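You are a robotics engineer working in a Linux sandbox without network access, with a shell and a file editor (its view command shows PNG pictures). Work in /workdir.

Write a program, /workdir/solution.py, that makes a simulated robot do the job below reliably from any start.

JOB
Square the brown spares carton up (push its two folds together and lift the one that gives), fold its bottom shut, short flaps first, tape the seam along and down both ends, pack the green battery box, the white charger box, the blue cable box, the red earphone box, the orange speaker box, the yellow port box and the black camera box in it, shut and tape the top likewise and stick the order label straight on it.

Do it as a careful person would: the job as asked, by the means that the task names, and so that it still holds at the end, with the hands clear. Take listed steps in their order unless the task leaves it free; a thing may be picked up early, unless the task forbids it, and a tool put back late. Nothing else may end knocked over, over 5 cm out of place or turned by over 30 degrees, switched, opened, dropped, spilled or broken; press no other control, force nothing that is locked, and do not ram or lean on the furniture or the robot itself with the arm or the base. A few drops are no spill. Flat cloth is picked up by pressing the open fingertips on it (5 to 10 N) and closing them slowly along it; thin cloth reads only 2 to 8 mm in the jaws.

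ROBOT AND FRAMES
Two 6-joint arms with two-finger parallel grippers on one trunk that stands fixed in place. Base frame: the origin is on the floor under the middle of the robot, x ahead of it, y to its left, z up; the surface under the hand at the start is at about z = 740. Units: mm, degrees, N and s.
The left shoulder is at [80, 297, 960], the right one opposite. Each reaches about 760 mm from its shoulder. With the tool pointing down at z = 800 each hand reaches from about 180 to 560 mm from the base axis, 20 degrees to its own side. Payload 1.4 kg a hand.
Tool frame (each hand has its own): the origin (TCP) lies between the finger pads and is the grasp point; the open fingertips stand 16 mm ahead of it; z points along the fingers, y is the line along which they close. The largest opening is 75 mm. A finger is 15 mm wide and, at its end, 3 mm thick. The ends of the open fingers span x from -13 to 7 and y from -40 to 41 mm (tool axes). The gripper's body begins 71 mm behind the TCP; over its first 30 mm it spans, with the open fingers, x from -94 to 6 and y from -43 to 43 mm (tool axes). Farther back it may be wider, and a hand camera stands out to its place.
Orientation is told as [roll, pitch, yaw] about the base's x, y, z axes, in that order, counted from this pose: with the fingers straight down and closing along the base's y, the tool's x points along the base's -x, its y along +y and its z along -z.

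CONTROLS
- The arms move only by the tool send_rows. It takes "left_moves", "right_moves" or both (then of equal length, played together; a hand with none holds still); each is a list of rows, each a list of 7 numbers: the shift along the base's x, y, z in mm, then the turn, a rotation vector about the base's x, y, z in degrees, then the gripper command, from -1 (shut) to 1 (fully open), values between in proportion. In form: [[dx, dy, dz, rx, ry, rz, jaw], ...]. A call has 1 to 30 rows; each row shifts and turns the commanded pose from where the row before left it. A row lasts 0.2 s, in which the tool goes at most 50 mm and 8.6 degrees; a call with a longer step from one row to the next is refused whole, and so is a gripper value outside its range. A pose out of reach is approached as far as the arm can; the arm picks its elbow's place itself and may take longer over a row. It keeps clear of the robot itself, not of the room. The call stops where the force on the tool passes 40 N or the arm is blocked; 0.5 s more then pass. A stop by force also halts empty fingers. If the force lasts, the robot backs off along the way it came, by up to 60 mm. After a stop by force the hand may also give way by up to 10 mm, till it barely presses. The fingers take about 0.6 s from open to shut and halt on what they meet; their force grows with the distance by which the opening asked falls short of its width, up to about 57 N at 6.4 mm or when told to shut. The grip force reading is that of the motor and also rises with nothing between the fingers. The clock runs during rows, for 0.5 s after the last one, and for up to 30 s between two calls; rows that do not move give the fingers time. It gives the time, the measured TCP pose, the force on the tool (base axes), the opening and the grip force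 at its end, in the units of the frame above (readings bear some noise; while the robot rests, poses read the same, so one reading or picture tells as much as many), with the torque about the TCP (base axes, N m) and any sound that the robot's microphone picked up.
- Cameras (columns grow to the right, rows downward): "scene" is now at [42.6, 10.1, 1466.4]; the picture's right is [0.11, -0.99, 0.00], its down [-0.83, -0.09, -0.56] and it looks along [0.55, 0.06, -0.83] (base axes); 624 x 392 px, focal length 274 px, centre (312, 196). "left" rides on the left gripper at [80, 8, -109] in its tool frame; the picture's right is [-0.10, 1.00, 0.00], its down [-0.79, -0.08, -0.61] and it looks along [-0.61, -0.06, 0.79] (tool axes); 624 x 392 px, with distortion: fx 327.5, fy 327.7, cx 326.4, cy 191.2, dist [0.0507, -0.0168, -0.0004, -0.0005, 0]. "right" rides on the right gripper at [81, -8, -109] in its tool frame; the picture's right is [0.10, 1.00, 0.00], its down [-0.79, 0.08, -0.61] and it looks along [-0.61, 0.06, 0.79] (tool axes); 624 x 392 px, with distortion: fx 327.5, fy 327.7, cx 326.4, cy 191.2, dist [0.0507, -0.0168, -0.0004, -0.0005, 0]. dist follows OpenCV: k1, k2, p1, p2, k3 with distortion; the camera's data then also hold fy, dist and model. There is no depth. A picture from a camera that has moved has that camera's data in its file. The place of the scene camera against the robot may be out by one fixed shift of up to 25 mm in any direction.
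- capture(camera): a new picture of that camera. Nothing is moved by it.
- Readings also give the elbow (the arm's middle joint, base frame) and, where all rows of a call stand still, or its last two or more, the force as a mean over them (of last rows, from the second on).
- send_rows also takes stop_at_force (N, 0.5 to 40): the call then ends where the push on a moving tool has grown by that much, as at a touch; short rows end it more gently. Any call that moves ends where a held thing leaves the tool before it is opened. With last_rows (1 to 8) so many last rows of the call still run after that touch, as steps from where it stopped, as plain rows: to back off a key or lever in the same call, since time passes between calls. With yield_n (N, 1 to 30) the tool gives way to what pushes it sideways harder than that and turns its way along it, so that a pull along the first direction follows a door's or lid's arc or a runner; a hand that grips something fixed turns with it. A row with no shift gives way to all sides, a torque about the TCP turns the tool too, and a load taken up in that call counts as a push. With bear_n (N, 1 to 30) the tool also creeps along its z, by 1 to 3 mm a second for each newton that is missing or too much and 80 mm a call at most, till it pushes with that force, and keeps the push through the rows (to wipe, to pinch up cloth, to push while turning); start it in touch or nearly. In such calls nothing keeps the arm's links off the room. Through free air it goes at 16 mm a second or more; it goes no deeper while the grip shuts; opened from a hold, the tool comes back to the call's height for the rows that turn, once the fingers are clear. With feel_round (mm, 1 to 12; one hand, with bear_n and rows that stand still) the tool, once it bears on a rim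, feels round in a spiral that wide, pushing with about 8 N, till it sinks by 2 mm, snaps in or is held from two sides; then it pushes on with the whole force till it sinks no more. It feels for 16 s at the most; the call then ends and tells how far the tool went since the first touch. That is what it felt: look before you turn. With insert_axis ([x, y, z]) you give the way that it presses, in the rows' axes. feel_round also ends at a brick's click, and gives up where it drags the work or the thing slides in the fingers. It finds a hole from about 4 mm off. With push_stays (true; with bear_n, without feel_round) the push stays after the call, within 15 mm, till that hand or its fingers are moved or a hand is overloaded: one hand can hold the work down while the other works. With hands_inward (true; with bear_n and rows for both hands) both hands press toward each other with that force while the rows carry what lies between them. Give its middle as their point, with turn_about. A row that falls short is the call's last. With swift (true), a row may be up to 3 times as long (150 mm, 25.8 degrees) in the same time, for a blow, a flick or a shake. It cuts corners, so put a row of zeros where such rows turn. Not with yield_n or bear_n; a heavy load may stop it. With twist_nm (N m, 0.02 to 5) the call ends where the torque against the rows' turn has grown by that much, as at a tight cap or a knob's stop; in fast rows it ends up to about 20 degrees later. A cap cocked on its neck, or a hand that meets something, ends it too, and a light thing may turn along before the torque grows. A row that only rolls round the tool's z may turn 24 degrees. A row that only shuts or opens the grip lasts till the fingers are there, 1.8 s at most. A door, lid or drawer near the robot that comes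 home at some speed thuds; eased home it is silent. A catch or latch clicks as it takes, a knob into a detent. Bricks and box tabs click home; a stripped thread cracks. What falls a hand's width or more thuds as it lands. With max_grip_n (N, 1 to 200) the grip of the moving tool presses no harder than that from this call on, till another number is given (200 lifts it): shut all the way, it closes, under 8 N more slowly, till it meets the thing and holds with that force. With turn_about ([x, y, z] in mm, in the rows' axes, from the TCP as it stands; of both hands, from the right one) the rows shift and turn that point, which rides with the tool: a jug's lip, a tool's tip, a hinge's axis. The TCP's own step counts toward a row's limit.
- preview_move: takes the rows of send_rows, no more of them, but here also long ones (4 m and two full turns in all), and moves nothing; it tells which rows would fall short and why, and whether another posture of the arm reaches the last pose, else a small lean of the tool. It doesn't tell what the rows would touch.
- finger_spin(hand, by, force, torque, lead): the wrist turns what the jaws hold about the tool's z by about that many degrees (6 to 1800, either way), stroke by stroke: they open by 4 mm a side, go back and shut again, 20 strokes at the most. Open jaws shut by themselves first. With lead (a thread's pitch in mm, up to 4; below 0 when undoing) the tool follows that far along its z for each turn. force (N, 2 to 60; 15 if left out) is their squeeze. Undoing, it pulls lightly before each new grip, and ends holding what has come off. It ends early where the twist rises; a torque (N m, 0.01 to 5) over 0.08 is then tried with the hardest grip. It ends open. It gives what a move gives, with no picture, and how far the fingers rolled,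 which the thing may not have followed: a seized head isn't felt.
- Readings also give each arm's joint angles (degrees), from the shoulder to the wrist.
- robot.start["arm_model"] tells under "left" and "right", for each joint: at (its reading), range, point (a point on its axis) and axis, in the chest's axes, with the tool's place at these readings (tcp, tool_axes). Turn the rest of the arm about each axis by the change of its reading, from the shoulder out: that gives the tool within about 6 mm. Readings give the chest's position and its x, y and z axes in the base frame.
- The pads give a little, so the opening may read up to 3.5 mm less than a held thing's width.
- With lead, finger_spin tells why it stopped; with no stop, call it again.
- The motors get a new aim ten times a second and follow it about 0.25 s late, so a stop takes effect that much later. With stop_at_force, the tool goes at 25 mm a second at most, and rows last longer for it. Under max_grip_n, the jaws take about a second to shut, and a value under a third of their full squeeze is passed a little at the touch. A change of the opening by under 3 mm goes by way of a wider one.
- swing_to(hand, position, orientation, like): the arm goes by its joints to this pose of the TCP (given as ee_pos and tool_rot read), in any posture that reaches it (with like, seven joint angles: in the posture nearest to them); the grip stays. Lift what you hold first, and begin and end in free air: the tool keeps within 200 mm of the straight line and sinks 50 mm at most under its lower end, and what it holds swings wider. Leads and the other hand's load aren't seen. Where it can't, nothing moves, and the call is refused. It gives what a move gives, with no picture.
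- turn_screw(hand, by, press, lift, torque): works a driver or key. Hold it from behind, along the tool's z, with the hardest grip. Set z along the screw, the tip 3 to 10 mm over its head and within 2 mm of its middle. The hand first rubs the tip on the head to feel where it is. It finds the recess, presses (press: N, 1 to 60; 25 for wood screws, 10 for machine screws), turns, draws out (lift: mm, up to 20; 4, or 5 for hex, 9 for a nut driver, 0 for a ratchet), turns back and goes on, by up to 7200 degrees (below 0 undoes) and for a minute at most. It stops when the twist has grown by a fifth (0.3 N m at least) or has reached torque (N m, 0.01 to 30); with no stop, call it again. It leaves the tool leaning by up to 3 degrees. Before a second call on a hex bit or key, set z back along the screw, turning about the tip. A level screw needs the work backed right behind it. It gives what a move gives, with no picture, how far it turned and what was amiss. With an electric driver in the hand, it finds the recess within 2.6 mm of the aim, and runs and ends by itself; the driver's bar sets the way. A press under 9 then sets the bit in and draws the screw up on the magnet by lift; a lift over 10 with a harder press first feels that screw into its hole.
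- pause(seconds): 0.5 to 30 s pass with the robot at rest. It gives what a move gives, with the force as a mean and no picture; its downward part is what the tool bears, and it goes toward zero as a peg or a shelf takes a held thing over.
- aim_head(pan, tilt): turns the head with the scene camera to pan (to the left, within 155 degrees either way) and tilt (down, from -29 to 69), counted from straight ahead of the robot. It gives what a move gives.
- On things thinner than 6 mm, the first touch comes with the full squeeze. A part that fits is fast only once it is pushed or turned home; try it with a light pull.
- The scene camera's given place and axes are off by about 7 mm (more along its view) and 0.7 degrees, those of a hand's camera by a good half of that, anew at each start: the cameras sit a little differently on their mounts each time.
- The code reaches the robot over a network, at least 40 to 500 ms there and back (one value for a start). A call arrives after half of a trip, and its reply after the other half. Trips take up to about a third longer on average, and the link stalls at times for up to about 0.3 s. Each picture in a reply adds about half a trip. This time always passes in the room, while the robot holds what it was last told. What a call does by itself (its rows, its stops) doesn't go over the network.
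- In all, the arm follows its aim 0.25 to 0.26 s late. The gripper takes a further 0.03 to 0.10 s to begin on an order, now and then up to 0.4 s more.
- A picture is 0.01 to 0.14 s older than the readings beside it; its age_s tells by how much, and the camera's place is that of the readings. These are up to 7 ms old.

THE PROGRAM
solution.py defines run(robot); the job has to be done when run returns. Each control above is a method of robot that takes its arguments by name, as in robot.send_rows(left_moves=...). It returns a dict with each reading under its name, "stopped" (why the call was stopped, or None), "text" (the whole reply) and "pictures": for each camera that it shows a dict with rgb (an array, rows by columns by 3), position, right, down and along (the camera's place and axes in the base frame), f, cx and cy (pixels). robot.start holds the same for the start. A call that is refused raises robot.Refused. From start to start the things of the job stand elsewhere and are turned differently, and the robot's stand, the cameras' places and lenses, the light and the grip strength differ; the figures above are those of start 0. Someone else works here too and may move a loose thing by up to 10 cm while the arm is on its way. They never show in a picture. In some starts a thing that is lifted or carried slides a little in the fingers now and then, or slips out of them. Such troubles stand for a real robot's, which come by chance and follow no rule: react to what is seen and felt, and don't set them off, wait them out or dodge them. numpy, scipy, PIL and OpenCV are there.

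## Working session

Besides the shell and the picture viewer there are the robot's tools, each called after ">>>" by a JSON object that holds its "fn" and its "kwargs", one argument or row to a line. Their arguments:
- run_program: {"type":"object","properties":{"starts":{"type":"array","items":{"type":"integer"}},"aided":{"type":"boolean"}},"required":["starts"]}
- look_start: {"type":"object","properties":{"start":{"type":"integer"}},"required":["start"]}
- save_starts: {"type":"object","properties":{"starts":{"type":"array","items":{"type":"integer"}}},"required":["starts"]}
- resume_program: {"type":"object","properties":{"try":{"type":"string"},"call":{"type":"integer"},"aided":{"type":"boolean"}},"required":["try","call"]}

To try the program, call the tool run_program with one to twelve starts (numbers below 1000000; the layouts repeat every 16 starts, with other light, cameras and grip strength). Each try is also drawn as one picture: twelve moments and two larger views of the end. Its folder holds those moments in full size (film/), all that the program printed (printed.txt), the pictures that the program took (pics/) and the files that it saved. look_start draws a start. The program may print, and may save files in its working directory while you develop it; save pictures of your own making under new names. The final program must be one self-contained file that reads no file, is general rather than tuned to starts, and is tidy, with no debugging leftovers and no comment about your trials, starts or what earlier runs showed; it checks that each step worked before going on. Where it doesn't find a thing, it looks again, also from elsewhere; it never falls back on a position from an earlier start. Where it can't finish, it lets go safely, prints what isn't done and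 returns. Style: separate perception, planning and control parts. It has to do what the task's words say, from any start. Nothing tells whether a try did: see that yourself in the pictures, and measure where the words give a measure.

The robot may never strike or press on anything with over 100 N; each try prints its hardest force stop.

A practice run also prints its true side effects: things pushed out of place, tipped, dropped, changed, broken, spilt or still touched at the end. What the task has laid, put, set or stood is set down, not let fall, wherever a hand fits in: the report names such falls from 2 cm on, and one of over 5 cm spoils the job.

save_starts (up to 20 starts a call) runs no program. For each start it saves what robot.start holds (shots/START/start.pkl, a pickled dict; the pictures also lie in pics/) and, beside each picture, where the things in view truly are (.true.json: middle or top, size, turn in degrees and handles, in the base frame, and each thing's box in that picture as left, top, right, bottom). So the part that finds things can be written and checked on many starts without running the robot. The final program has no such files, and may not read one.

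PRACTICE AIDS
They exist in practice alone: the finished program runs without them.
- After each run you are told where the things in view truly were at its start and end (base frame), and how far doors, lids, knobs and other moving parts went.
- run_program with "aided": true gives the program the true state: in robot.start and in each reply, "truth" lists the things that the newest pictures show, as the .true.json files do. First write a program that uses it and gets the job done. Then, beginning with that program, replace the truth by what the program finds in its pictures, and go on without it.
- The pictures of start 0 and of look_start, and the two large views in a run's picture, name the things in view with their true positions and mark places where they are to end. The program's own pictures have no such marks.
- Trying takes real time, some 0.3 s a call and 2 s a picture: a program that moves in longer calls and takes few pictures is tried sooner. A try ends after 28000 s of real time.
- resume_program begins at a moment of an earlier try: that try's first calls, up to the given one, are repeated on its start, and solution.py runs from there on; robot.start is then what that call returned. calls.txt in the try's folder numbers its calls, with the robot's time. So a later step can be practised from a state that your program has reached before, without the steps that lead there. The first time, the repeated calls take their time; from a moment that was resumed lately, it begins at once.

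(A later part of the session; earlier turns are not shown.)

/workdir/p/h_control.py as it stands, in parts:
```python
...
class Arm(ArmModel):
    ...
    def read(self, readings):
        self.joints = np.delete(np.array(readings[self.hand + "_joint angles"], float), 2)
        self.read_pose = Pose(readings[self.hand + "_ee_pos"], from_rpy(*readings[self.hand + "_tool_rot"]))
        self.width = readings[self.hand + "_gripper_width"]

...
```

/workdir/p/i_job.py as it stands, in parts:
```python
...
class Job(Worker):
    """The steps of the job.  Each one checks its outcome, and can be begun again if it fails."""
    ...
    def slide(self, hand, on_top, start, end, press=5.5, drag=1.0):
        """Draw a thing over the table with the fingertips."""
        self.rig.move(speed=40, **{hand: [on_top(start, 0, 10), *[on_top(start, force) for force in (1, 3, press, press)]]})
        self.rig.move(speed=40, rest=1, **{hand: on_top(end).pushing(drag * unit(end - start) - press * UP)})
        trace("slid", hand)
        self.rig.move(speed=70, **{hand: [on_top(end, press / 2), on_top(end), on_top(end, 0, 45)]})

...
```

```bash
cd /workdir && cat fake.py
```

```text
# dry run with a kinematic fake robot and perfect perception: fake.py layouts [grep pattern]
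import sys,io,re,contextlib
exec(open('/workdir/plib.py').read())
FIRST=0;LAST=99;SNAP={};SKIP=();LIMIT=1e5
exec(open('/workdir/dev.py').read())
LAY=pickle.load(open('/workdir/layouts.pkl','rb'))
class Fake:
    Refused=RuntimeError
    def __init__(s,i): s.start=shot(i); s.t=0; s.job=None; s.grip={h:0 for h in HANDS}; s.w={h:75 for h in HANDS}; s.pics=0
    def reply(s):
        r=dict(stopped=None,text='',heard='rip'); D['n']+=1; D['time']=s.t
        for h,a in s.job.arms.items():
            q=a.wanted+slack(a.wanted,a.lead); P=a.nominal.forward(q)
            r.update({h+'_joint angles':np.insert(q,2,0),h+'_ee_pos':P.p,h+'_tool_rot':Rotation.from_matrix(P.R@TOOL_DOWN).as_euler('xyz',degrees=True),h+'_gripper_width':max(s.w[h],s.grip[h])})
        return r
    def send_rows(s,**k):
        for h in HANDS:
            if h+'_moves' in k: n=len(k[h+'_moves']); s.w[h]=(k[h+'_moves'][-1][6]+1)*37.5
        s.t+=n*.2+.8; return s.reply()
    def pause(s,seconds): s.t+=seconds; return s.reply()
class Pic:
    def without(s,*a): return s
def find_carton(c,g,r): return g[0]
def find_box(c,b,r): return 1.0,b
def find_packed(c,l,b,o): return 1.0,b
def find_gun(c,g,*a): return g
def find_label(c,l,*a): return l
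def tape_share(*a): return 1.0
def find_board(c,t): return D['job'].world.board
_play=Rig.play
def play(self,tracks,**o):
    worst=(99,);lim=(99,)
    for k in range(0,len(list(tracks.values())[0]),2):
        B={}
        for h,a in self.arms.items():
            aim=tracks[h][k] if h in tracks else a.aim; q=a.kin.inverse(aim.pose)
            if q is None: return _play(self,tracks,**o)
            q=q+a.give(q,aim); B[h]=a.balls(q,aim.jaw)
            if h in tracks: lim=min(lim,(a.kin.margin(q),h,fmt(q)),(Solids(World().room()).clearance(B[h]),h,'body'))
        worst=min(worst,(between(*B.values()),k))
    if worst[0]<5.5: say('WARN arms %.0f'%worst[0])
    if lim[0]<0: say('WARN limit %.0f %s %s'%lim)
    _play(self,tracks,**o)
Rig.play=play
class Dry(Job):
    def look(s,name): s.rig.robot.pics+=1; return Pic()
    def calibrate(s):
        L=s.L; T=L['T']; W=s.world; c=T['carton']; s.rest()
        R=np.random.default_rng(s.seed); k=float(s.seed>=16); g=np.r_[R.normal(size=2)*7*k,0]
        n=lambda P,d,a:P.shifted(g).moved(*R.normal(size=3)*(d,d,a)*k)
        for a in s.arms.values(): a.correct(Errors(R.normal(size=15)*Errors.SPREAD*.85*k))
        W.carton=Carton.lying(n(level(*c['centre'][:2],740,c['yaw']+90),1,.3),2.2); W.table=n(level(*L['table']),3,.3); W.board=n(level(*L['board']),5,1)
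        for h in HANDS:
            V=s.planner.calibration_views(h); trace('views',len(V))
            for v in V: s.go_alone(h,v)
        W.gun=n(level(*W.table.p+(-125,-270,29)-g,4),4,2); l=T['order label']; W.feeder=n(level(*l['centre'],l['yaw']+90),3,1)
        W.boxes={m.split()[0]:Box(m.split()[0],n(level(*t['centre'],t['yaw']+90),3,2)) for m,t in T.items() if m.split()[0] in Box.SIZES and m.endswith('box')}
        if s.seed>=48:
            for _ in range(200):
                b=list(W.boxes.values())[R.integers(7)]; b=b.at(b.pose.moved(*(rot_z(R.uniform(0,360))[:2,0]*R.uniform(50,100)),R.normal()*15))
                if Solids(W.obstacles('table',b.name)).clearance(b.balls)>6 and W.on_table(b.corners)>10 and min(np.linalg.norm(b.pose.p-a.kin.base) for a in s.arms.values())<770: W.boxes[b.name]=b; trace('moved',b); break
    seek_gun=seek_label=lambda s:s.rest()
    def seek_boxes(s,n): list(s.look_round())
    def take(s,hand,way,width,*a): s.rig.robot.grip[hand]=width; Job.take(s,hand,way,width,*a)
    def put(s,hand,way): Job.put(s,hand,way); s.rig.robot.grip[hand]=1
    def slide(s,h,m,a,b):
        Job.slide(s,h,m,a,b)
        if abs(a[2]-752)<.1: s.world.carton=s.world.carton.at(s.world.carton.pose.shifted(b-a))
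    def attempt(s,step): step()
def dry(i):
    r=Fake(i%16); r.grip['left']=1; j=r.job=Dry(r); j.L=LAY[i%16]; j.seed=i; D['n']=0; t=time.process_time(); o=io.StringIO()
    with contextlib.redirect_stdout(o):
        try: j.run()
        except Exception: print('CRASH',traceback.format_exc().replace('\n','\nCRASH'))
    return o.getvalue()+'END %d: %ds %d calls %d pics cpu %d\n'%(i,r.t,D['n'],r.pics,time.process_time()-t)
if __name__=='__main__':
    from multiprocessing import Pool
    I=range(16) if sys.argv[1]=='all' else range(*map(int,sys.argv[1].split(':'))) if ':' in sys.argv[1] else [int(i) for i in sys.argv[1].split(',')]
    for i,o in zip(I,Pool(2).imap(dry,I)):
        open('/tmp/dry%d.txt'%i,'w').write(o); step=''
        out=[]
        for l in o.split('\n'):
            if '== ' in l: step=l.split('== ')[1].split()[0]; continue
            if re.search('CRASH|Stopped|'+(sys.argv[2] if len(sys.argv)>2 else 'CRASH'),l): out.append(step+':'+re.sub(r'^#\d+ \d+s ','',l.split('Not done')[0]).replace('(?)','')[:200])
        if out: print('%d(%d)'%(i,i%16),' | '.join(out))
```

```bash
cd /workdir && python3 - <<'E'
s=open('fake.py').read()
s=s.replace("s.rig.robot.grip[hand]=width; Job.take","s.rig.robot.grip[hand]=width[0]; Job.take")
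s=s.replace("def slide(s,h,m,a,b):\n        Job.slide(s,h,m,a,b)","def slide(s,h,m,a,b,*x,**k):\n        Job.slide(s,h,m,a,b,*x,**k)")
s=s.replace("traceback.format_exc().replace","traceback.format_exc(limit=-2).replace")
open('fake.py','w').write(s)
E
cat p/i_job.py
```

```text
# ======================================================================================================
# The job
# ======================================================================================================

class Worker:
    """The robot's plain skills: getting about, looking, and taking things up and putting them down."""

    HEAD_AIMS = ((-5, 58), (15, 55), (-25, 55))
    BOX_GRIP, FULL_GRIP = 30, 200

    def __init__(self, robot):
        self.rig, self.world = Rig(robot), World()
        self.arms = self.rig.arms
        self.planner = Planner(self.world, self.arms)
        self.tints, self.scene_slip = {}, Pose()
        self.taken_from = {}

    # ---- getting about

    def travel(self, rest=0, **goals):
        """Bring hands to aims through free air: together if they can, or else in the order given."""
        balls = {hand: arm.balls(arm.wanted, arm.width) for hand, arm in self.arms.items()}
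        paths = {}
        for hand, goal in goals.items():
            arm = self.arms[hand]
            if max(arm.aim.pose.gap(goal.pose)) > 0.5 or arm.aim.jaw != goal.jaw:
                paths[hand] = self.planner.route(hand, arm.wanted, goal, max(arm.width, goal.jaw), balls[OTHER[hand]])
                balls[hand] = arm.balls(paths[hand][-1], goal.jaw)
        for group in [paths] if len(paths) == 2 and self.planner.apart(paths) else [{hand: paths[hand]} for hand in paths]:
            self.rig.follow(group, {hand: goal.jaw for hand, goal in goals.items()}, rest)

    def go_alone(self, hand, goal):
        """Bring one hand to a halt at an aim, with the other at rest."""
        self.travel(3, **{OTHER[hand]: resting(OTHER[hand]), hand: goal})

    def rest(self):
        self.travel(3, **{hand: resting(hand) for hand in HANDS})

    def withdraw(self):
        """Come to rest from wherever a step broke off."""
        hands = sorted(HANDS, key=lambda hand: len(self.arms[hand].load.blocks))
        for order in (hands, hands[::-1], hands):
            try:
                return self.draw_back(order)
            except Failed as trouble:
                print(f"While drawing back, {trouble}.")
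        raise Failed("the hands cannot be drawn back")

    def draw_back(self, hands):
        """Ease off, get clear, lay down what is held where it came from, and rest."""
        for hand, arm in self.arms.items():
            if arm.load.blocks and arm.width < 5:
                arm.load = Load()
            if not arm.load.blocks and arm.aim.jaw < arm.width - 1:
                self.rig.jaws(hand, min(arm.width + 12, OPEN))
        with contextlib.suppress(Failed):
            self.rig.move(**{hand: Aim(arm.pose, arm.aim.jaw) for hand, arm in self.arms.items()})
        for hand in hands:
            arm, other = self.arms[hand], self.arms[OTHER[hand]]
            self.rig.move(speed=80, **{hand: self.planner.retreat(hand, arm.wanted, arm.aim.jaw, other.balls(other.wanted, other.width))})
        for hand in sorted(hands, key=lambda hand: len(self.arms[hand].load.blocks)):
            self.rig.anchor(hand)
            if self.arms[hand].load.blocks:
                self.put(hand, self.taken_from[hand])
            self.travel(3, **{hand: resting(hand)})

    # ---- looking

    def look(self, name):
        picture = self.rig.picture(name)
        if name in self.arms:
            arm = self.arms[name]
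            camera = HandShot(picture, name, arm.mount, arm.lead, arm.width)
            camera.pose = camera.place(arm.errors)
        else:
            camera = Camera(picture)
            camera.pose = camera.pose @ self.scene_slip
        camera.tint = self.tints.get(name, camera.tint)
        return camera.without([part for hand, arm in self.arms.items() if hand != name for part in arm.kin.parts(arm.angles, arm.width)], 7)

    def look_from_rest(self):
        self.rest()
        return [self.look(name) for name in ("scene", *HANDS)]

    def look_closely(self, hand, target, distance):
        self.go_alone(hand, self.planner.view(hand, target, distance))
        return self.look(hand)

    def look_round(self, hands=HANDS):
        """Pictures of the table, one by one as they are needed: by the head, and then from over each part of it."""
        self.rest()
        yield self.look("scene")
        for hand in hands:
            for x, y in ((-170, 330), (50, 330), (30, 60), (-200, 60)):
                yield self.look_closely(hand, self.world.table((x, y * SIDE[hand], 0)), 420)

    def calibrate(self):
        """Find the flat carton and the table, and by them the errors of the arms and the cameras."""
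        world = self.world
        self.rest()
        self.scene_slip = Pose()
        for pan, tilt in self.HEAD_AIMS:
            self.rig.aim_head(pan, tilt)
            scene = self.look("scene")
            scene.tint = self.tints["scene"] = table_tint(scene)
            ground = find_flat_carton(scene)
            if ground is not None:
                break
        else:
            raise Failed("the flat carton is not to be seen")
        scene.tint = self.tints["scene"] = tint_round(scene, ground)
        world.carton, world.table = Carton.lying(ground, Carton.FLAT), find_table(scene, ground)
        world.board = find_board(scene, world.table)
        shots = {hand: [] for hand in HANDS}
        for hand in HANDS:
            for view in self.planner.calibration_views(hand):
                self.go_alone(hand, view)
                shots[hand].append(self.look(hand))
            self.tints[hand] = card_tint(shots[hand], ground)
            for shot in shots[hand]:
                shot.tint = self.tints[hand]
        calibration = Calibration(scene, shots, ground, world.table)
        trace("calibration", [len(s) for s in shots.values()], calibration.quality, calibration)
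        if calibration.quality < 0.75:
            raise Failed("the pictures of the carton do not agree")
        ground, world.table, place, errors = calibration.unpack(calibration.x)
        world.carton, self.scene_slip = Carton.lying(ground, Carton.FLAT), calibration.first[2].inv() @ place
        for hand, arm in self.arms.items():
            arm.correct(errors[hand])

    def seek(self, what, find, hands=HANDS):
        """What find makes of the first picture round the table in which it finds anything."""
        for camera in self.look_round(hands):
            found = find(camera)
            if found:
                return found
        raise Failed(f"{what} is not to be seen")

    def seek_gun(self):
        near = self.world.table @ Pose((-100, -250, Gun.LYING))
        self.world.gun = self.seek("the tape gun", lambda camera: find_gun(
            [camera.without(self.world.carton.parts())], near, 260, range(-40, 131, 8)), HANDS[::-1])

    def seek_label(self):
        near, leaflet = self.world.table @ level(100, -300, Label.FEEDER_HIGH, -40), World.leaflet(self.world.board).corners
        self.world.feeder = self.seek("the label", lambda camera: find_label(camera.without([leaflet]), near, 160, range(-60, 61, 5)), ["right"])

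    def seek_boxes(self, names):
        def find(camera):
            self.world.boxes.update(find_boxes(camera, self.world, [name for name in names if name not in self.world.boxes]))
            return all(name in self.world.boxes for name in names)
        try:
            self.seek("a box", find)
        finally:
            self.world.missed.clear()

    def box(self, name):
        """A box on the table, which is looked for if its place is not known."""
        if name not in self.world.boxes:
            self.seek_boxes([name])
        return self.world.boxes[name]

    def see_box(self, hand, expected, reach):
        """Note where a hand's camera shows a box that is expected before it.  Returns the box, or None."""
        score, box = find_box(self.look(hand), expected, reach)
        trace("box", (score, box))
        self.world.boxes[box.name] = box
        if score < 0.4:
            del self.world.boxes[box.name]
            self.world.missed.append(expected)
        return self.world.boxes.get(box.name)

    def see_carton(self, *guesses):
        """Find the carton, which is much like one of the guesses.  Returns the pictures."""
        cameras, guesses = self.look_from_rest(), list(guesses or [self.world.carton])
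        wider = guesses + [Carton(guess.pose.moved(0, 0, turn), corner, guess.flaps).on_table()
                           for guess in guesses for turn, corner in ((0, 70), (0, 50), (55, guess.corner), (-55, guess.corner))]
        for first, tried, reach in ((0, guesses, 120), (0, wider, 200), (1, wider, 200), (2, wider, 200)):
            carton = find_carton(cameras[first:] + cameras[:first], tried, reach)
            if carton is not None:
                self.world.carton = carton
                return cameras
        raise Failed("the carton is not to be seen as it should be")

    def check_carton(self):
        """Make sure that the carton is still where it was last seen."""
        if has_moved(self.look("scene"), self.world.carton):
            raise Failed("the carton has moved")

    # ---- taking and putting

    def take(self, hand, way, widths, load, grip):
        """Go down a way, grip a thing of one of the widths at its end, and lift it."""
        self.rig.move(speed=70, rest=2, **{hand: way[:-1]})
        trace("over", hand)
        self.rig.move(speed=25, rest=1, **{hand: way[-1]})
        if np.abs(np.subtract(widths, self.rig.jaws(hand, 0.0, grip))).min() > 6:
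            self.rig.jaws(hand, way[-1].jaw)
            raise Failed(f"the {hand} hand has missed its grasp")
        trace("took", hand, widths)
        self.arms[hand].load, self.taken_from[hand] = load, way
        self.rig.move(speed=90, **{hand: [way[-1].shifted(UP * 15).opened(0), way[0].opened(0)]})

    def put(self, hand, way):
        """Carry what is held to the start of a way, set it down at its end, and come back open."""
        shut = [aim.opened(0) for aim in way]
        self.travel(**{hand: shut[0]})
        self.rig.move(speed=100, **{hand: shut[1:-1] + [shut[-1].shifted(UP * 10)]})
        self.rig.move(speed=25, **{hand: shut[-1].shifted(-UP)})
        trace("put", hand)
        self.arms[hand].load = Load()
        if self.arms[hand].width < 10:
            raise Failed(f"the {hand} hand has lost what it held")
        self.rig.move(rest=3, **{hand: [shut[-1], shut[-1], way[-1]]})
        self.rig.move(speed=40, **{hand: way[-2]})
        self.rig.move(speed=100, **{hand: way[-3::-1]})

    def take_box(self, name, plan):
        """Take up a box as plan(box) tells.  Returns that plan, or None if there is none."""
        for _ in range(4):
            planned = self.box(name)
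            chosen = plan(planned)
            if chosen is None:
                return None
            hand, grasp, *_ = chosen
            self.go_alone(hand, reaching(planned, grasp)[0])
            box = self.see_box(hand, planned, 30)
            if box and max(box.pose.gap(planned.pose)) < 15:
                del self.world.boxes[name]
                self.take(hand, reaching(box, grasp), [box_width(box, grasp), *box.size[:2]], box_load(box, grasp), self.BOX_GRIP)
                return chosen
        raise Failed(f"the {name} box is never where it was seen")

    def take_gun(self, grasp):
        """Take up the gun with the right hand."""
        self.travel(3, right=reaching_gun(self.world.gun, grasp)[0])
        cameras = [self.look(name).without(self.world.carton.parts()) for name in ("scene", "right")]
        gun = find_gun(cameras, self.world.gun, 20, (-4, 0, 4))
        moved = gun is None or max(gun.gap(self.world.gun)) > 15
        self.world.gun = None
        if moved:
            raise Failed("the gun has moved")
        self.take("right", reaching_gun(gun, grasp), [Gun.HANDLE - 2], gun_load(grasp), self.FULL_GRIP)

    def put_gun(self, grasp, place):
        self.put("right", reaching_gun(place, grasp))
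        self.world.gun = place


class Job(Worker):
    """The steps of the job.  Each one checks its outcome, and can be begun again if it fails."""

    TRIES = 4

    def __init__(self, robot):
        super().__init__(robot)
        self.work = self.gun_home = self.gun_parking = None

    def steps(self):
        def closing(end):
            return [(f"fold the short flaps of the {end}", self.fold_short),
                    (f"turn the {end}'s seam to the gun", lambda: self.draw(self.work)), (f"shut and tape the {end}", self.tape)]
        return [("calibrate the arms and cameras", self.calibrate), ("find the things", self.survey), ("clear the place of work", self.clear),
                ("square the carton up", self.square), ("stand the carton bottom up", partial(self.stand, -1)), *closing("bottom"),
                ("stand the carton upright", partial(self.stand, 1)),
                ("draw the carton near", lambda: self.draw(self.planner.open_carton().lid)),
                *[(f"pack the {name} box", partial(self.pack, name)) for name in Planner.STOWAGE], *closing("top"),
                ("stick the label on", self.label), ("put the tape gun back", lambda: self.move_gun(self.gun_home))]

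    def run(self):
        steps = self.steps()
        for index, (name, step) in enumerate(steps):
            if trace("step", self, index, name): continue
            try:
                self.attempt(step)
            except Failed as trouble:
                print(f"Stopped, as {trouble}. Not done: {'; '.join(name for name, _ in steps[index:])}.")
                return
        print("The order is packed, taped and labelled.")

    def attempt(self, step):
        for done in range(self.TRIES):
            try:
                if done and self.work is not None:
                    self.take_stock()
                return step()
            except Failed as trouble:
                trace("failed", trouble)
                self.withdraw()
                if done + 1 == self.TRIES:
                    raise

    def take_stock(self):
        """See where the carton and the gun have got to.  Long flaps that are not taped spring up."""
        carton = self.world.carton
        sprung = [carton.folded(90, 90, angle, angle) for angle in (25, 52) if carton.stands and carton.flaps[carton.upper][0] > 60]
        self.see_carton(carton, *sprung)
        self.seek_gun()

    # ---- getting ready

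    def survey(self):
        self.rest()
        self.world.board = find_board(self.look("scene"), self.world.table)
        self.seek_gun()
        self.seek_label()
        self.seek_boxes(Box.SIZES)
        self.work, self.gun_home = self.planner.work_place(), self.world.gun
        self.gun_parking = self.planner.gun_parking(self.work)

    def zones(self):
        """The room on the table that has to stay clear of boxes."""
        zones = Planner.work_zones(self.work) + [Block(self.planner.open_carton().pose, (265, 200, 200))]
        zones += [Block(block.pose, block.size + 20) for block in Gun.blocks(self.gun_parking)]
< truncated lines 315-434 >
...   frames, hold, pinches = self.planner.turning(self.work.p, standing)
            self.carry(frames, pinches, 10 if hold is TO_SQUARE else 7)
            held = frames[0][0].inv() @ carton.pose
            guesses = [carton.at(frames[-1][0] @ Pose(R=rot_y(more)) @ held).on_table() for more in (0, -90, 90)]
            self.world.carton = guesses[0]
            self.see_carton(*guesses[:2 if carton.flaps.max() < 60 else 3])
        raise Failed("the carton does not come to stand as it should")

    def carry(self, frames, pinches, force):
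        """Pinch the carton by its short walls and take it through frames, for as long as it stays between the fingers."""
        def ways(*states):
            return {hand: [pinch(*state) for state in states] for hand, pinch in pinches.items()}

        def holding():
            return max(np.linalg.norm(arm.miss) for arm in self.arms.values()) < 22
        first, last = frames[0], frames[-1]
        self.travel(2, **{hand: way[0] for hand, way in ways((*first, 0, 35)).items()})
        self.check_carton()
        self.rig.move(speed=35, **ways((*first, 0, 8), (*first, 0, 2), (*first, 2), (*first, 4), (*first, force), (*first, force)))
        trace("pinched", *HANDS)
        if not holding():
            raise Failed("the fingers have missed the carton's walls")
        for part in (frames[:-5], frames[-5:-3], frames[-3:]):
            self.rig.move(speed=80, turn=20, **ways(*[(*frame, force) for frame in part]))
            trace("carried", *HANDS)
            if not holding():
                last = (part[-1][0].shifted(UP * max(0, *[arm.miss[2] for arm in self.arms.values()])), part[-1][1])
                break
        self.rig.move(speed=45, **ways((*last, 2), (*last, 0, 4), (*last, 0, 35)))

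    def draw(self, place):
        """Draw the carton over the table by a long flap, till its middle is at a place and its seam along that place's x."""
        for _ in range(4):
            carton = self.world.carton
            goal = Pose((*place.p[:2], carton.lid.p[2]), place.R)
            far, turn = carton.lid.gap(goal)
            if far < 22 and turn < 7:
                return
            lids = [carton.lid.toward(goal, share) for share in np.linspace(0, 1, 5)]
            grip = self.planner.flap_grip(lids)
            self.go_alone("left", grip(lids[0], 45, 50))
            self.rig.move(speed=80, left=grip(lids[0], 0, 50))
            if self.rig.jaws("left", 0.0, self.FULL_GRIP) > 0.7:
                trace("flap", "left")
                self.rig.move(speed=60, turn=20, rest=1, left=[grip(lid) for lid in lids])
                self.world.carton = carton.at(goal @ carton.lid.inv() @ carton.pose)
            self.rig.jaws("left", 50)
            self.rig.move(left=self.arms["left"].aim.shifted(UP * 50))
            self.see_carton(self.world.carton, carton)
        raise Failed("the carton does not follow its flap")

    # ---- shutting and taping an end

    def fold_short(self):
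        """Fold the short flaps in, well past shut, and hold them there so that they come to rest shut."""
        lid = self.world.carton.lid
        folds = self.planner.short_folds(lid)

        def ways(states):
            return {hand: [fold(lid, *state) for state in states] for hand, fold in folds.items()}
        self.travel(2, **{hand: way[0] for hand, way in ways(SHORT_FOLD).items()})
        self.check_carton()
        self.rig.move(speed=65, **ways(SHORT_FOLD))
        trace("overbent", *HANDS)
        self.rig.pause(12)
        self.rig.move(speed=100, **ways(SHORT_RELEASE))
        standing, self.world.carton = self.world.carton, self.world.carton.folded(90, 90, 0, 0)
        self.see_carton(self.world.carton, standing)
        if self.world.carton.flaps[standing.upper][:2].min() < 60:
            raise Failed("the short flaps do not stay down")

    def move_gun(self, place, suits=lambda gun: True):
        """Lay the gun in a place, unless it already lies near it in a way that suits."""
        for _ in range(3):
            far, turn = self.world.gun.gap(place)
            if far < (20 if suits(self.world.gun) else 8) and turn < 8:
                return
            grasp, _ = self.planner.carry_grasp([self.world.gun, place])
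            self.take_gun(grasp)
            self.put_gun(grasp, place)
            self.seek_gun()
        raise Failed("the gun does not come to lie in its place")

    def fold_long(self, lid):
        """Fold both long flaps down, and leave the left hand holding them."""
        folds, begin = self.planner.long_folds(lid), np.clip(self.world.carton.flaps[self.world.carton.upper][2:].min() - 5, 0, 75)
        self.travel(2, **{hand: fold(lid, 0, 0, 40) for hand, fold in folds.items()})
        self.check_carton()
        self.rig.move(speed=60, **{hand: [fold(lid, begin / 2, 0, 20), fold(lid, begin, 0, 8)] for hand, fold in folds.items()})
        forces = dict.fromkeys(HANDS, 4.0)
        for angle in [angle for angle in (8, 20, 35, 50, 65, 80, 90, 90, 90) if angle > begin]:
            self.rig.move(speed=50, **{hand: fold(lid, angle, forces[hand], 4) for hand, fold in folds.items()})
            trace("long", angle, *HANDS)
            if angle == 90 and max(arm.miss[2] for arm in self.arms.values()) < 10:
                break
            forces = {hand: np.clip(forces[hand] + 0.8 * arm.lacking(unit(arm.aim.push)), 2, 10) for hand, arm in self.arms.items()}
        else:
            raise Failed("the long flaps do not go down")
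        self.world.carton = self.world.carton.folded(90, 90, 90, 90)
        straddle = partial(straddling, folds["left"].args[-1], lid)
        self.rig.move(speed=40, rest=2, left=[straddle(*state) for state in STRADDLE])
        off = self.arms["right"].aim.pushing((0, 0, 0))
        self.rig.move(speed=80, right=[off, off.shifted(lid.R @ (0, -60, 40))])
        trace("held", "left")

    def tape(self):
        carton, lid = self.world.carton, self.world.carton.lid
        if carton.flaps[carton.upper].min() > 80 and self.is_taped():
            return
        self.move_gun(self.gun_parking, lambda gun: self.planner.tape_grasp(lid, gun)[1] > 0)
        grasp, _ = self.planner.tape_grasp(lid, self.world.gun)
        steady, _ = self.planner.steady(lid, grasp)
        trace("taping", self.planner.tape_grasp(lid, self.world.gun)[1], grasp.R[0, 2], self.planner.steady(lid, grasp)[1], steady.args[:2])
        self.fold_long(lid)
        self.take_gun(grasp)
        self.tape_far_end(grasp, lid)
        self.tape_seam(grasp, lid, steady)
        self.travel(left=resting("left"))
        self.put_gun(grasp, self.gun_parking)
        if not self.is_taped():
            raise Failed("the tape does not cover the seam and both ends")

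    def is_taped(self):
        """Whether the tape shows along the seam and down both ends."""
        cameras, lid = self.see_carton(), self.world.carton.lid
        end = Carton.LONG / 2 + Carton.CARD
        self.go_alone("right", self.planner.view_from("right", lid((end, 0, -25)), 300, lid.R[:, 0], 53))
        lines = ((cameras, (-115, 0, 0), (115, 0, 0)), (cameras[:2], (-end, 0, -8), (-end, 0, -34)),
                 ([self.look("right")], (end, 0, -10), (end, 0, -34)))
        shares = [max(tape_share(camera, lid, *line) for camera in seen_by) for seen_by, *line in lines]
        trace("taped", shares)
        return min(shares) > 0.84

    def tape_far_end(self, grasp, lid):
        """Stick the tape to the far wall, against the left hand's hold, and roll it up and over the edge."""
        hold, right, way = self.arms["left"].aim, self.arms["right"], partial(stroke, grasp, lid)

        def holding(*pushes):
            return [hold.pushing(hold.push + lid.R[:, 0] * push) for push in pushes]
        self.travel(right=way(TAPE_APPROACH)[0])
        self.rig.move(speed=60, right=way(TAPE_APPROACH))
        trace("stroke", lid, "near")
        self.rig.listen()
        self.rig.move(speed=35, rest=2, right=way(TAPE_STICK), left=holding(0, 1, 2, 3))
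        trace("stroke", lid, "stuck")
        at_wall = right.point
        self.rig.move(speed=35, right=way(TAPE_UP[:1]))
        heard = self.rig.listen()
        if "rip" not in heard + self.roll(35, right=way(TAPE_UP[1:]), left=holding(3, 2, 1, 0)):
            raise Failed("the tape has not taken on the carton")
        trace("stroke", lid, "up")
        # Pressed down, the roller would catch on the flaps' ends; but the tape tears if it is drawn far without pressure.
        for along, high, lean in TAPE_OVER:
            self.roll(35, right=way([(along, high, lean)]))
            if (at_wall - right.point) @ lid.R[:, 0] > 24:
                break
        else:
            raise Failed("the gun does not get over the carton's edge")
        trace("stroke", lid, "over")
        for landing in ([(along, 10, lean, 0, -push) for push in (0, 1, 3, 6, 7)], TAPE_BACK):
            if "rip" in self.roll(35, right=way([*landing, *TAPE_ON])):
                return
            trace("stroke", lid, "dry")
        raise Failed("the tape has not taken on the flaps")

    def tape_seam(self, grasp, lid, steady):
        """With the flaps held by the tape, take the left hand aside, and roll along the seam and on over the near end."""
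        hold = self.arms["left"].aim
        aside = [hold.pushing(-UP * 3), hold.shifted(lid.R @ (-5, 0, 12)), hold.shifted(lid.R @ (-20, 80, 20)),
                 steady().shifted(lid.R @ (-40, 40, 25)), steady().shifted(UP * 12)]
        trace("stroke", lid, "on")
        self.rig.move(speed=100, left=aside)
        self.rig.move(speed=40, left=[steady(2), steady(6), steady(10)])
        self.roll(60, right=stroke(grasp, lid, TAPE_ALONG))
        trace("stroke", lid, "along")
        felt = lid.shifted(UP * np.clip(self.arms["right"].miss[2], -8, 3))
        self.tape_near_end(grasp, felt, steady)
        self.rig.move(speed=80, left=[steady(), *aside[:2:-1]])

    def tape_near_end(self, grasp, lid, steady):
        """Feel for the lid's near edge with the roller, roll down the wall against the left hand's hold, and cut."""
        self.roll(30, right=stroke(grasp, lid, TAPE_OUT), left=steady(14))
        for _ in range(3):
            trace("stroke", lid, "out")
            if self.arms["right"].miss[2] < 8:
                break
            lid = lid @ Pose((-6, 0, -2))
            self.roll(30, right=stroke(grasp, lid, TAPE_OUT[-1:]))
        self.rig.move(speed=32, right=stroke(grasp, lid, TAPE_IN), left=[steady(14, -push) for push in (1, 2, 3)])
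        trace("stroke", lid, "down")
        for aim in stroke(grasp, lid, TAPE_CUT):
            if "snap" in self.rig.listen():
                break
            self.rig.move(turn=15, right=aim)
        self.rig.move(speed=50, right=stroke(grasp, lid, TAPE_LEAVE), left=steady(14))

    def roll(self, speed, **ways):
        """A move during which the tape has to stay whole.  Returns what is heard."""
        self.rig.move(speed=speed, **ways)
        heard = self.rig.listen()
        if "snap" in heard:
            raise Failed("the tape has torn")
        return heard

    # ---- packing and labelling

    def pack(self, name):
        """Put a box into the carton.  It is in once the jaws have held it all the way to its place there."""
        if name not in self.world.boxes and self.has_fallen_in(name):
            return
        for _ in range(6):
            chosen = self.take_box(name, self.planner.packing)
            if chosen or not (self.shift(self.box(name), [], self.planner) or self.unblock(self.box(name))):
                break
        if chosen is None:
            raise Failed(f"the {name} box cannot be taken as it lies")
        hand, _, place, way = chosen
        self.check_carton()
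        self.put(hand, way)
        self.world.packed[name] = place.at(self.world.carton.lid.inv() @ place.pose)

    def has_fallen_in(self, name):
        """Look for a box that is lost, in the carton and on the table.  Returns whether it is in the carton."""
        lid = self.world.carton.lid
        expected = Box(name, lid.shifted(-UP * 80))
        self.go_alone("left", self.planner.view_from("left", expected.pose.p, 370, UP, 0))
        score, box = find_packed(self.look("left"), lid, expected, self.world.packed.values())
        trace("packed", (score, box), lid.inv()(box.pose.p))
        if score < 0.65:
            try:
                self.seek_boxes([name])
                return False
            except Failed:
                if score < 0.2:
                    raise
        self.world.packed[name] = box.at(lid.inv() @ box.pose)
        return True

    def unblock(self, box):
        """Move one of the boxes that lie in front of or beside a box.  Returns whether there was any way to."""
        zones = [self.planner.lane(box), Block(box.pose, box.size + 70)]
        others = [other for other in self.world.boxes.values() if other is not box and Solids(zones).clearance(other.balls) < 0]
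        return any(self.shift(other, zones, self.planner) for other in sorted(others, key=lambda other: other.pose.p[0]))

    def label(self):
        label = find_label(self.look_closely("right", self.world.feeder.p, 300), self.world.feeder, 110, range(-30, 31, 3))
        if label is None:
            raise Failed("the label is not on its feeder")
        self.world.feeder = label
        place, hold, dab = self.planner.label_moves(self.world.carton.lid)

        def way(frame, states):
            return [hold(frame, *state) for state in states]
        self.travel(right=way(label, LABEL_APPROACH)[0])
        self.rig.move(speed=80, right=way(label, LABEL_APPROACH[:2]))
        self.rig.move(speed=30, rest=1, right=way(label, LABEL_APPROACH[2:]))
        trace("round label", "right")
        self.rig.move(rest=3, right=way(label, LABEL_LIFT[:1]))
        self.rig.move(speed=80, right=way(label, LABEL_LIFT))
        self.travel(2, right=way(place, LABEL_LAY)[0], left=dab(45, 60, 60))
        self.check_carton()
        self.rig.move(speed=40, right=way(place, LABEL_LAY))
        self.rig.move(speed=50, rest=2, left=[dab(42, 0, 22), dab(42, 0, 1), dab(42, 0, 0, 5)])
        leaving = way(place, LABEL_LEAVE)
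        self.rig.move(speed=40, rest=3, right=[leaving[0].opened(0), leaving[0]])
        self.rig.move(speed=30, right=leaving)
        self.travel(right=resting("right"))
        last = (42, 0)
        for spot in LABEL_DABS:
            self.rig.move(speed=70, rest=1, left=[dab(*last), dab(*last, 12), dab(*spot, 12), dab(*spot), dab(*spot, 0, 5)])
            last = spot
        self.rig.move(speed=70, left=[dab(*last), dab(*last, 60)])
        stuck = find_label(self.see_carton()[0], place, 40, range(-30, 31, 3))
        if stuck is None or abs(wrap(stuck.yaw - self.world.carton.lid.yaw, 180)) > 8:
            raise Failed("the label does not lie straight on the carton")


def run(robot):
    Job(robot).run()
```

```bash
cd /workdir && cat x2.py && OMP_NUM_THREADS=1 timeout 550 python3 fake.py 0:16 'WARN|failed' 2>&1 | cut -c1-400 | head -30
```

```text
def after(job):
    rig=job.rig; job.make_room(); R=job.arms['right']
    def th():
        job.look('scene'); T=D['T']; return np.mean([180-T[n]['now'] if 'back' in n else T[n]['now'] for n in ('carton back wall','carton left wall','carton right wall') if n in T])
    H=[8,3.5,6]; k=int(abs(job.rig.robot.start['left_ee_pos'][0])*10)%3
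    for want in (H[k:]+H[:k]):
        (first,last,brace,cage),rating=job.planner.squaring(job.world.carton.ground)
        out=[]
        try:
            job.travel(2,left=brace(first,2,0,8,50),right=cage(first,2,0,0,12,60))
            rig.move(speed=80,left=brace(first,2,0,7,12),right=cage(first,2,0,0,12,10)); rig.move(speed=30,rest=2,left=brace(first,2,0,3),right=cage(first,2,0,2,12,-7))
            off=R.miss[2]-3.5; hi=off+want-3.5; out.append('off %.1f'%off)
            def squeeze(*states,rest=2): rig.move(speed=50,turn=20,rest=rest,left=[brace(first,c,f) for c,f in states],right=[cage(first,c,f,0,0,hi) for c,f in states])
            rig.move(speed=30,rest=1,right=cage(first,2,0,0,12,hi)); out.append('z %.1f'%(R.miss[2]+want))
            squeeze((2,3),(2,3),(2,6),(2,6)); out.append('%.1f'%(R.miss[2]+want))
            squeeze((12,8))
            for f in (10,12,14,16,18,20,22,24):
                squeeze((12,f)); t=th()
                if t>4 or np.linalg.norm(R.miss)>60: break
            out.append('f %d -> %.1f miss %d strain %d'%(f,t,np.linalg.norm(R.miss),job.arms['left'].strain))
            squeeze((12,6),(2,4),(2,0)); rig.move(left=brace(first,2,0,14),right=cage(first,2,0,0,14,hi)); rig.move(left=brace(first,2,0,12,50),right=cage(first,2,0,0,12,60))
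        except Failed as e: out.append(str(e)[:40]); job.withdraw()
        say('SQ h%.1f'%want,*out,loud=True)
        job.see_carton()
0(0) 3:CRASH Traceback (most recent call last): | 3:CRASH  File "/workdir/p/e_find.py", line 62, in has_moved | 3:CRASH    seen = like_card(camera) | 3:CRASH  File "/workdir/p/d_see.py", line 92, in like_card | 3:CRASH    red, blue, _ = cv2.split(camera.colour) | 3:CRASH                             ^^^^^^^^^^^^^ | 3:CRASHAttributeError: 'Pic' object has no attribute 'colour' | 3:CRASH
1(1) 3:CRASH Traceback (most recent call last): | 3:CRASH  File "/workdir/p/e_find.py", line 62, in has_moved | 3:CRASH    seen = like_card(camera) | 3:CRASH  File "/workdir/p/d_see.py", line 92, in like_card | 3:CRASH    red, blue, _ = cv2.split(camera.colour) | 3:CRASH                             ^^^^^^^^^^^^^ | 3:CRASHAttributeError: 'Pic' object has no attribute 'colour' | 3:CRASH
2(2) 3:CRASH Traceback (most recent call last): | 3:CRASH  File "/workdir/p/e_find.py", line 62, in has_moved | 3:CRASH    seen = like_card(camera) | 3:CRASH  File "/workdir/p/d_see.py", line 92, in like_card | 3:CRASH    red, blue, _ = cv2.split(camera.colour) | 3:CRASH                             ^^^^^^^^^^^^^ | 3:CRASHAttributeError: 'Pic' object has no attribute 'colour' | 3:CRASH
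3(3) 3:Stopped, as the hands have no room at the carton's folds. 
4(4) 3:CRASH Traceback (most recent call last): | 3:CRASH  File "/workdir/p/e_find.py", line 62, in has_moved | 3:CRASH    seen = like_card(camera) | 3:CRASH  File "/workdir/p/d_see.py", line 92, in like_card | 3:CRASH    red, blue, _ = cv2.split(camera.colour) | 3:CRASH                             ^^^^^^^^^^^^^ | 3:CRASHAttributeError: 'Pic' object has no attribute 'colour' | 3:CRASH
5(5) 3:CRASH Traceback (most recent call last): | 3:CRASH  File "/workdir/p/e_find.py", line 62, in has_moved | 3:CRASH    seen = like_card(camera) | 3:CRASH  File "/workdir/p/d_see.py", line 92, in like_card | 3:CRASH    red, blue, _ = cv2.split(camera.colour) | 3:CRASH                             ^^^^^^^^^^^^^ | 3:CRASHAttributeError: 'Pic' object has no attribute 'colour' | 3:CRASH
6(6) 3:CRASH Traceback (most recent call last): | 3:CRASH  File "/workdir/p/e_find.py", line 62, in has_moved | 3:CRASH    seen = like_card(camera) | 3:CRASH  File "/workdir/p/d_see.py", line 92, in like_card | 3:CRASH    red, blue, _ = cv2.split(camera.colour) | 3:CRASH                             ^^^^^^^^^^^^^ | 3:CRASHAttributeError: 'Pic' object has no attribute 'colour' | 3:CRASH
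7(7) 3:CRASH Traceback (most recent call last): | 3:CRASH  File "/workdir/p/e_find.py", line 62, in has_moved | 3:CRASH    seen = like_card(camera) | 3:CRASH  File "/workdir/p/d_see.py", line 92, in like_card | 3:CRASH    red, blue, _ = cv2.split(camera.colour) | 3:CRASH                             ^^^^^^^^^^^^^ | 3:CRASHAttributeError: 'Pic' object has no attribute 'colour' | 3:CRASH
8(8) 3:CRASH Traceback (most recent call last): | 3:CRASH  File "/workdir/p/e_find.py", line 62, in has_moved | 3:CRASH    seen = like_card(camera) | 3:CRASH  File "/workdir/p/d_see.py", line 92, in like_card | 3:CRASH    red, blue, _ = cv2.split(camera.colour) | 3:CRASH                             ^^^^^^^^^^^^^ | 3:CRASHAttributeError: 'Pic' object has no attribute 'colour' | 3:CRASH
9(9) 3:CRASH Traceback (most recent call last): | 3:CRASH  File "/workdir/p/e_find.py", line 62, in has_moved | 3:CRASH    seen = like_card(camera) | 3:CRASH  File "/workdir/p/d_see.py", line 92, in like_card | 3:CRASH    red, blue, _ = cv2.split(camera.colour) | 3:CRASH                             ^^^^^^^^^^^^^ | 3:CRASHAttributeError: 'Pic' object has no attribute 'colour' | 3:CRASH
10(10) 3:CRASH Traceback (most recent call last): | 3:CRASH  File "/workdir/p/e_find.py", line 62, in has_moved | 3:CRASH    seen = like_card(camera) | 3:CRASH  File "/workdir/p/d_see.py", line 92, in like_card | 3:CRASH    red, blue, _ = cv2.split(camera.colour) | 3:CRASH                             ^^^^^^^^^^^^^ | 3:CRASHAttributeError: 'Pic' object has no attribute 'colour' | 3:CRASH
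11(11) 3:Stopped, as the hands have no room at the carton's folds. 
12(12) 3:CRASH Traceback (most recent call last): | 3:CRASH  File "/workdir/p/e_find.py", line 62, in has_moved | 3:CRASH    seen = like_card(camera) | 3:CRASH  File "/workdir/p/d_see.py", line 92, in like_card | 3:CRASH    red, blue, _ = cv2.split(camera.colour) | 3:CRASH                             ^^^^^^^^^^^^^ | 3:CRASHAttributeError: 'Pic' object has no attribute 'colour' | 3:CRASH
13(13) 3:CRASH Traceback (most recent call last): | 3:CRASH  File "/workdir/p/e_find.py", line 62, in has_moved | 3:CRASH    seen = like_card(camera) | 3:CRASH  File "/workdir/p/d_see.py", line 92, in like_card | 3:CRASH    red, blue, _ = cv2.split(camera.colour) | 3:CRASH                             ^^^^^^^^^^^^^ | 3:CRASHAttributeError: 'Pic' object has no attribute 'colour' | 3:CRASH
14(14) 3:CRASH Traceback (most recent call last): | 3:CRASH  File "/workdir/p/e_find.py", line 62, in has_moved | 3:CRASH    seen = like_card(camera) | 3:CRASH  File "/workdir/p/d_see.py", line 92, in like_card | 3:CRASH    red, blue, _ = cv2.split(camera.colour) | 3:CRASH                             ^^^^^^^^^^^^^ | 3:CRASHAttributeError: 'Pic' object has no attribute 'colour' | 3:CRASH
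15(15) 3:Stopped, as the hands have no room at the carton's folds. 
```

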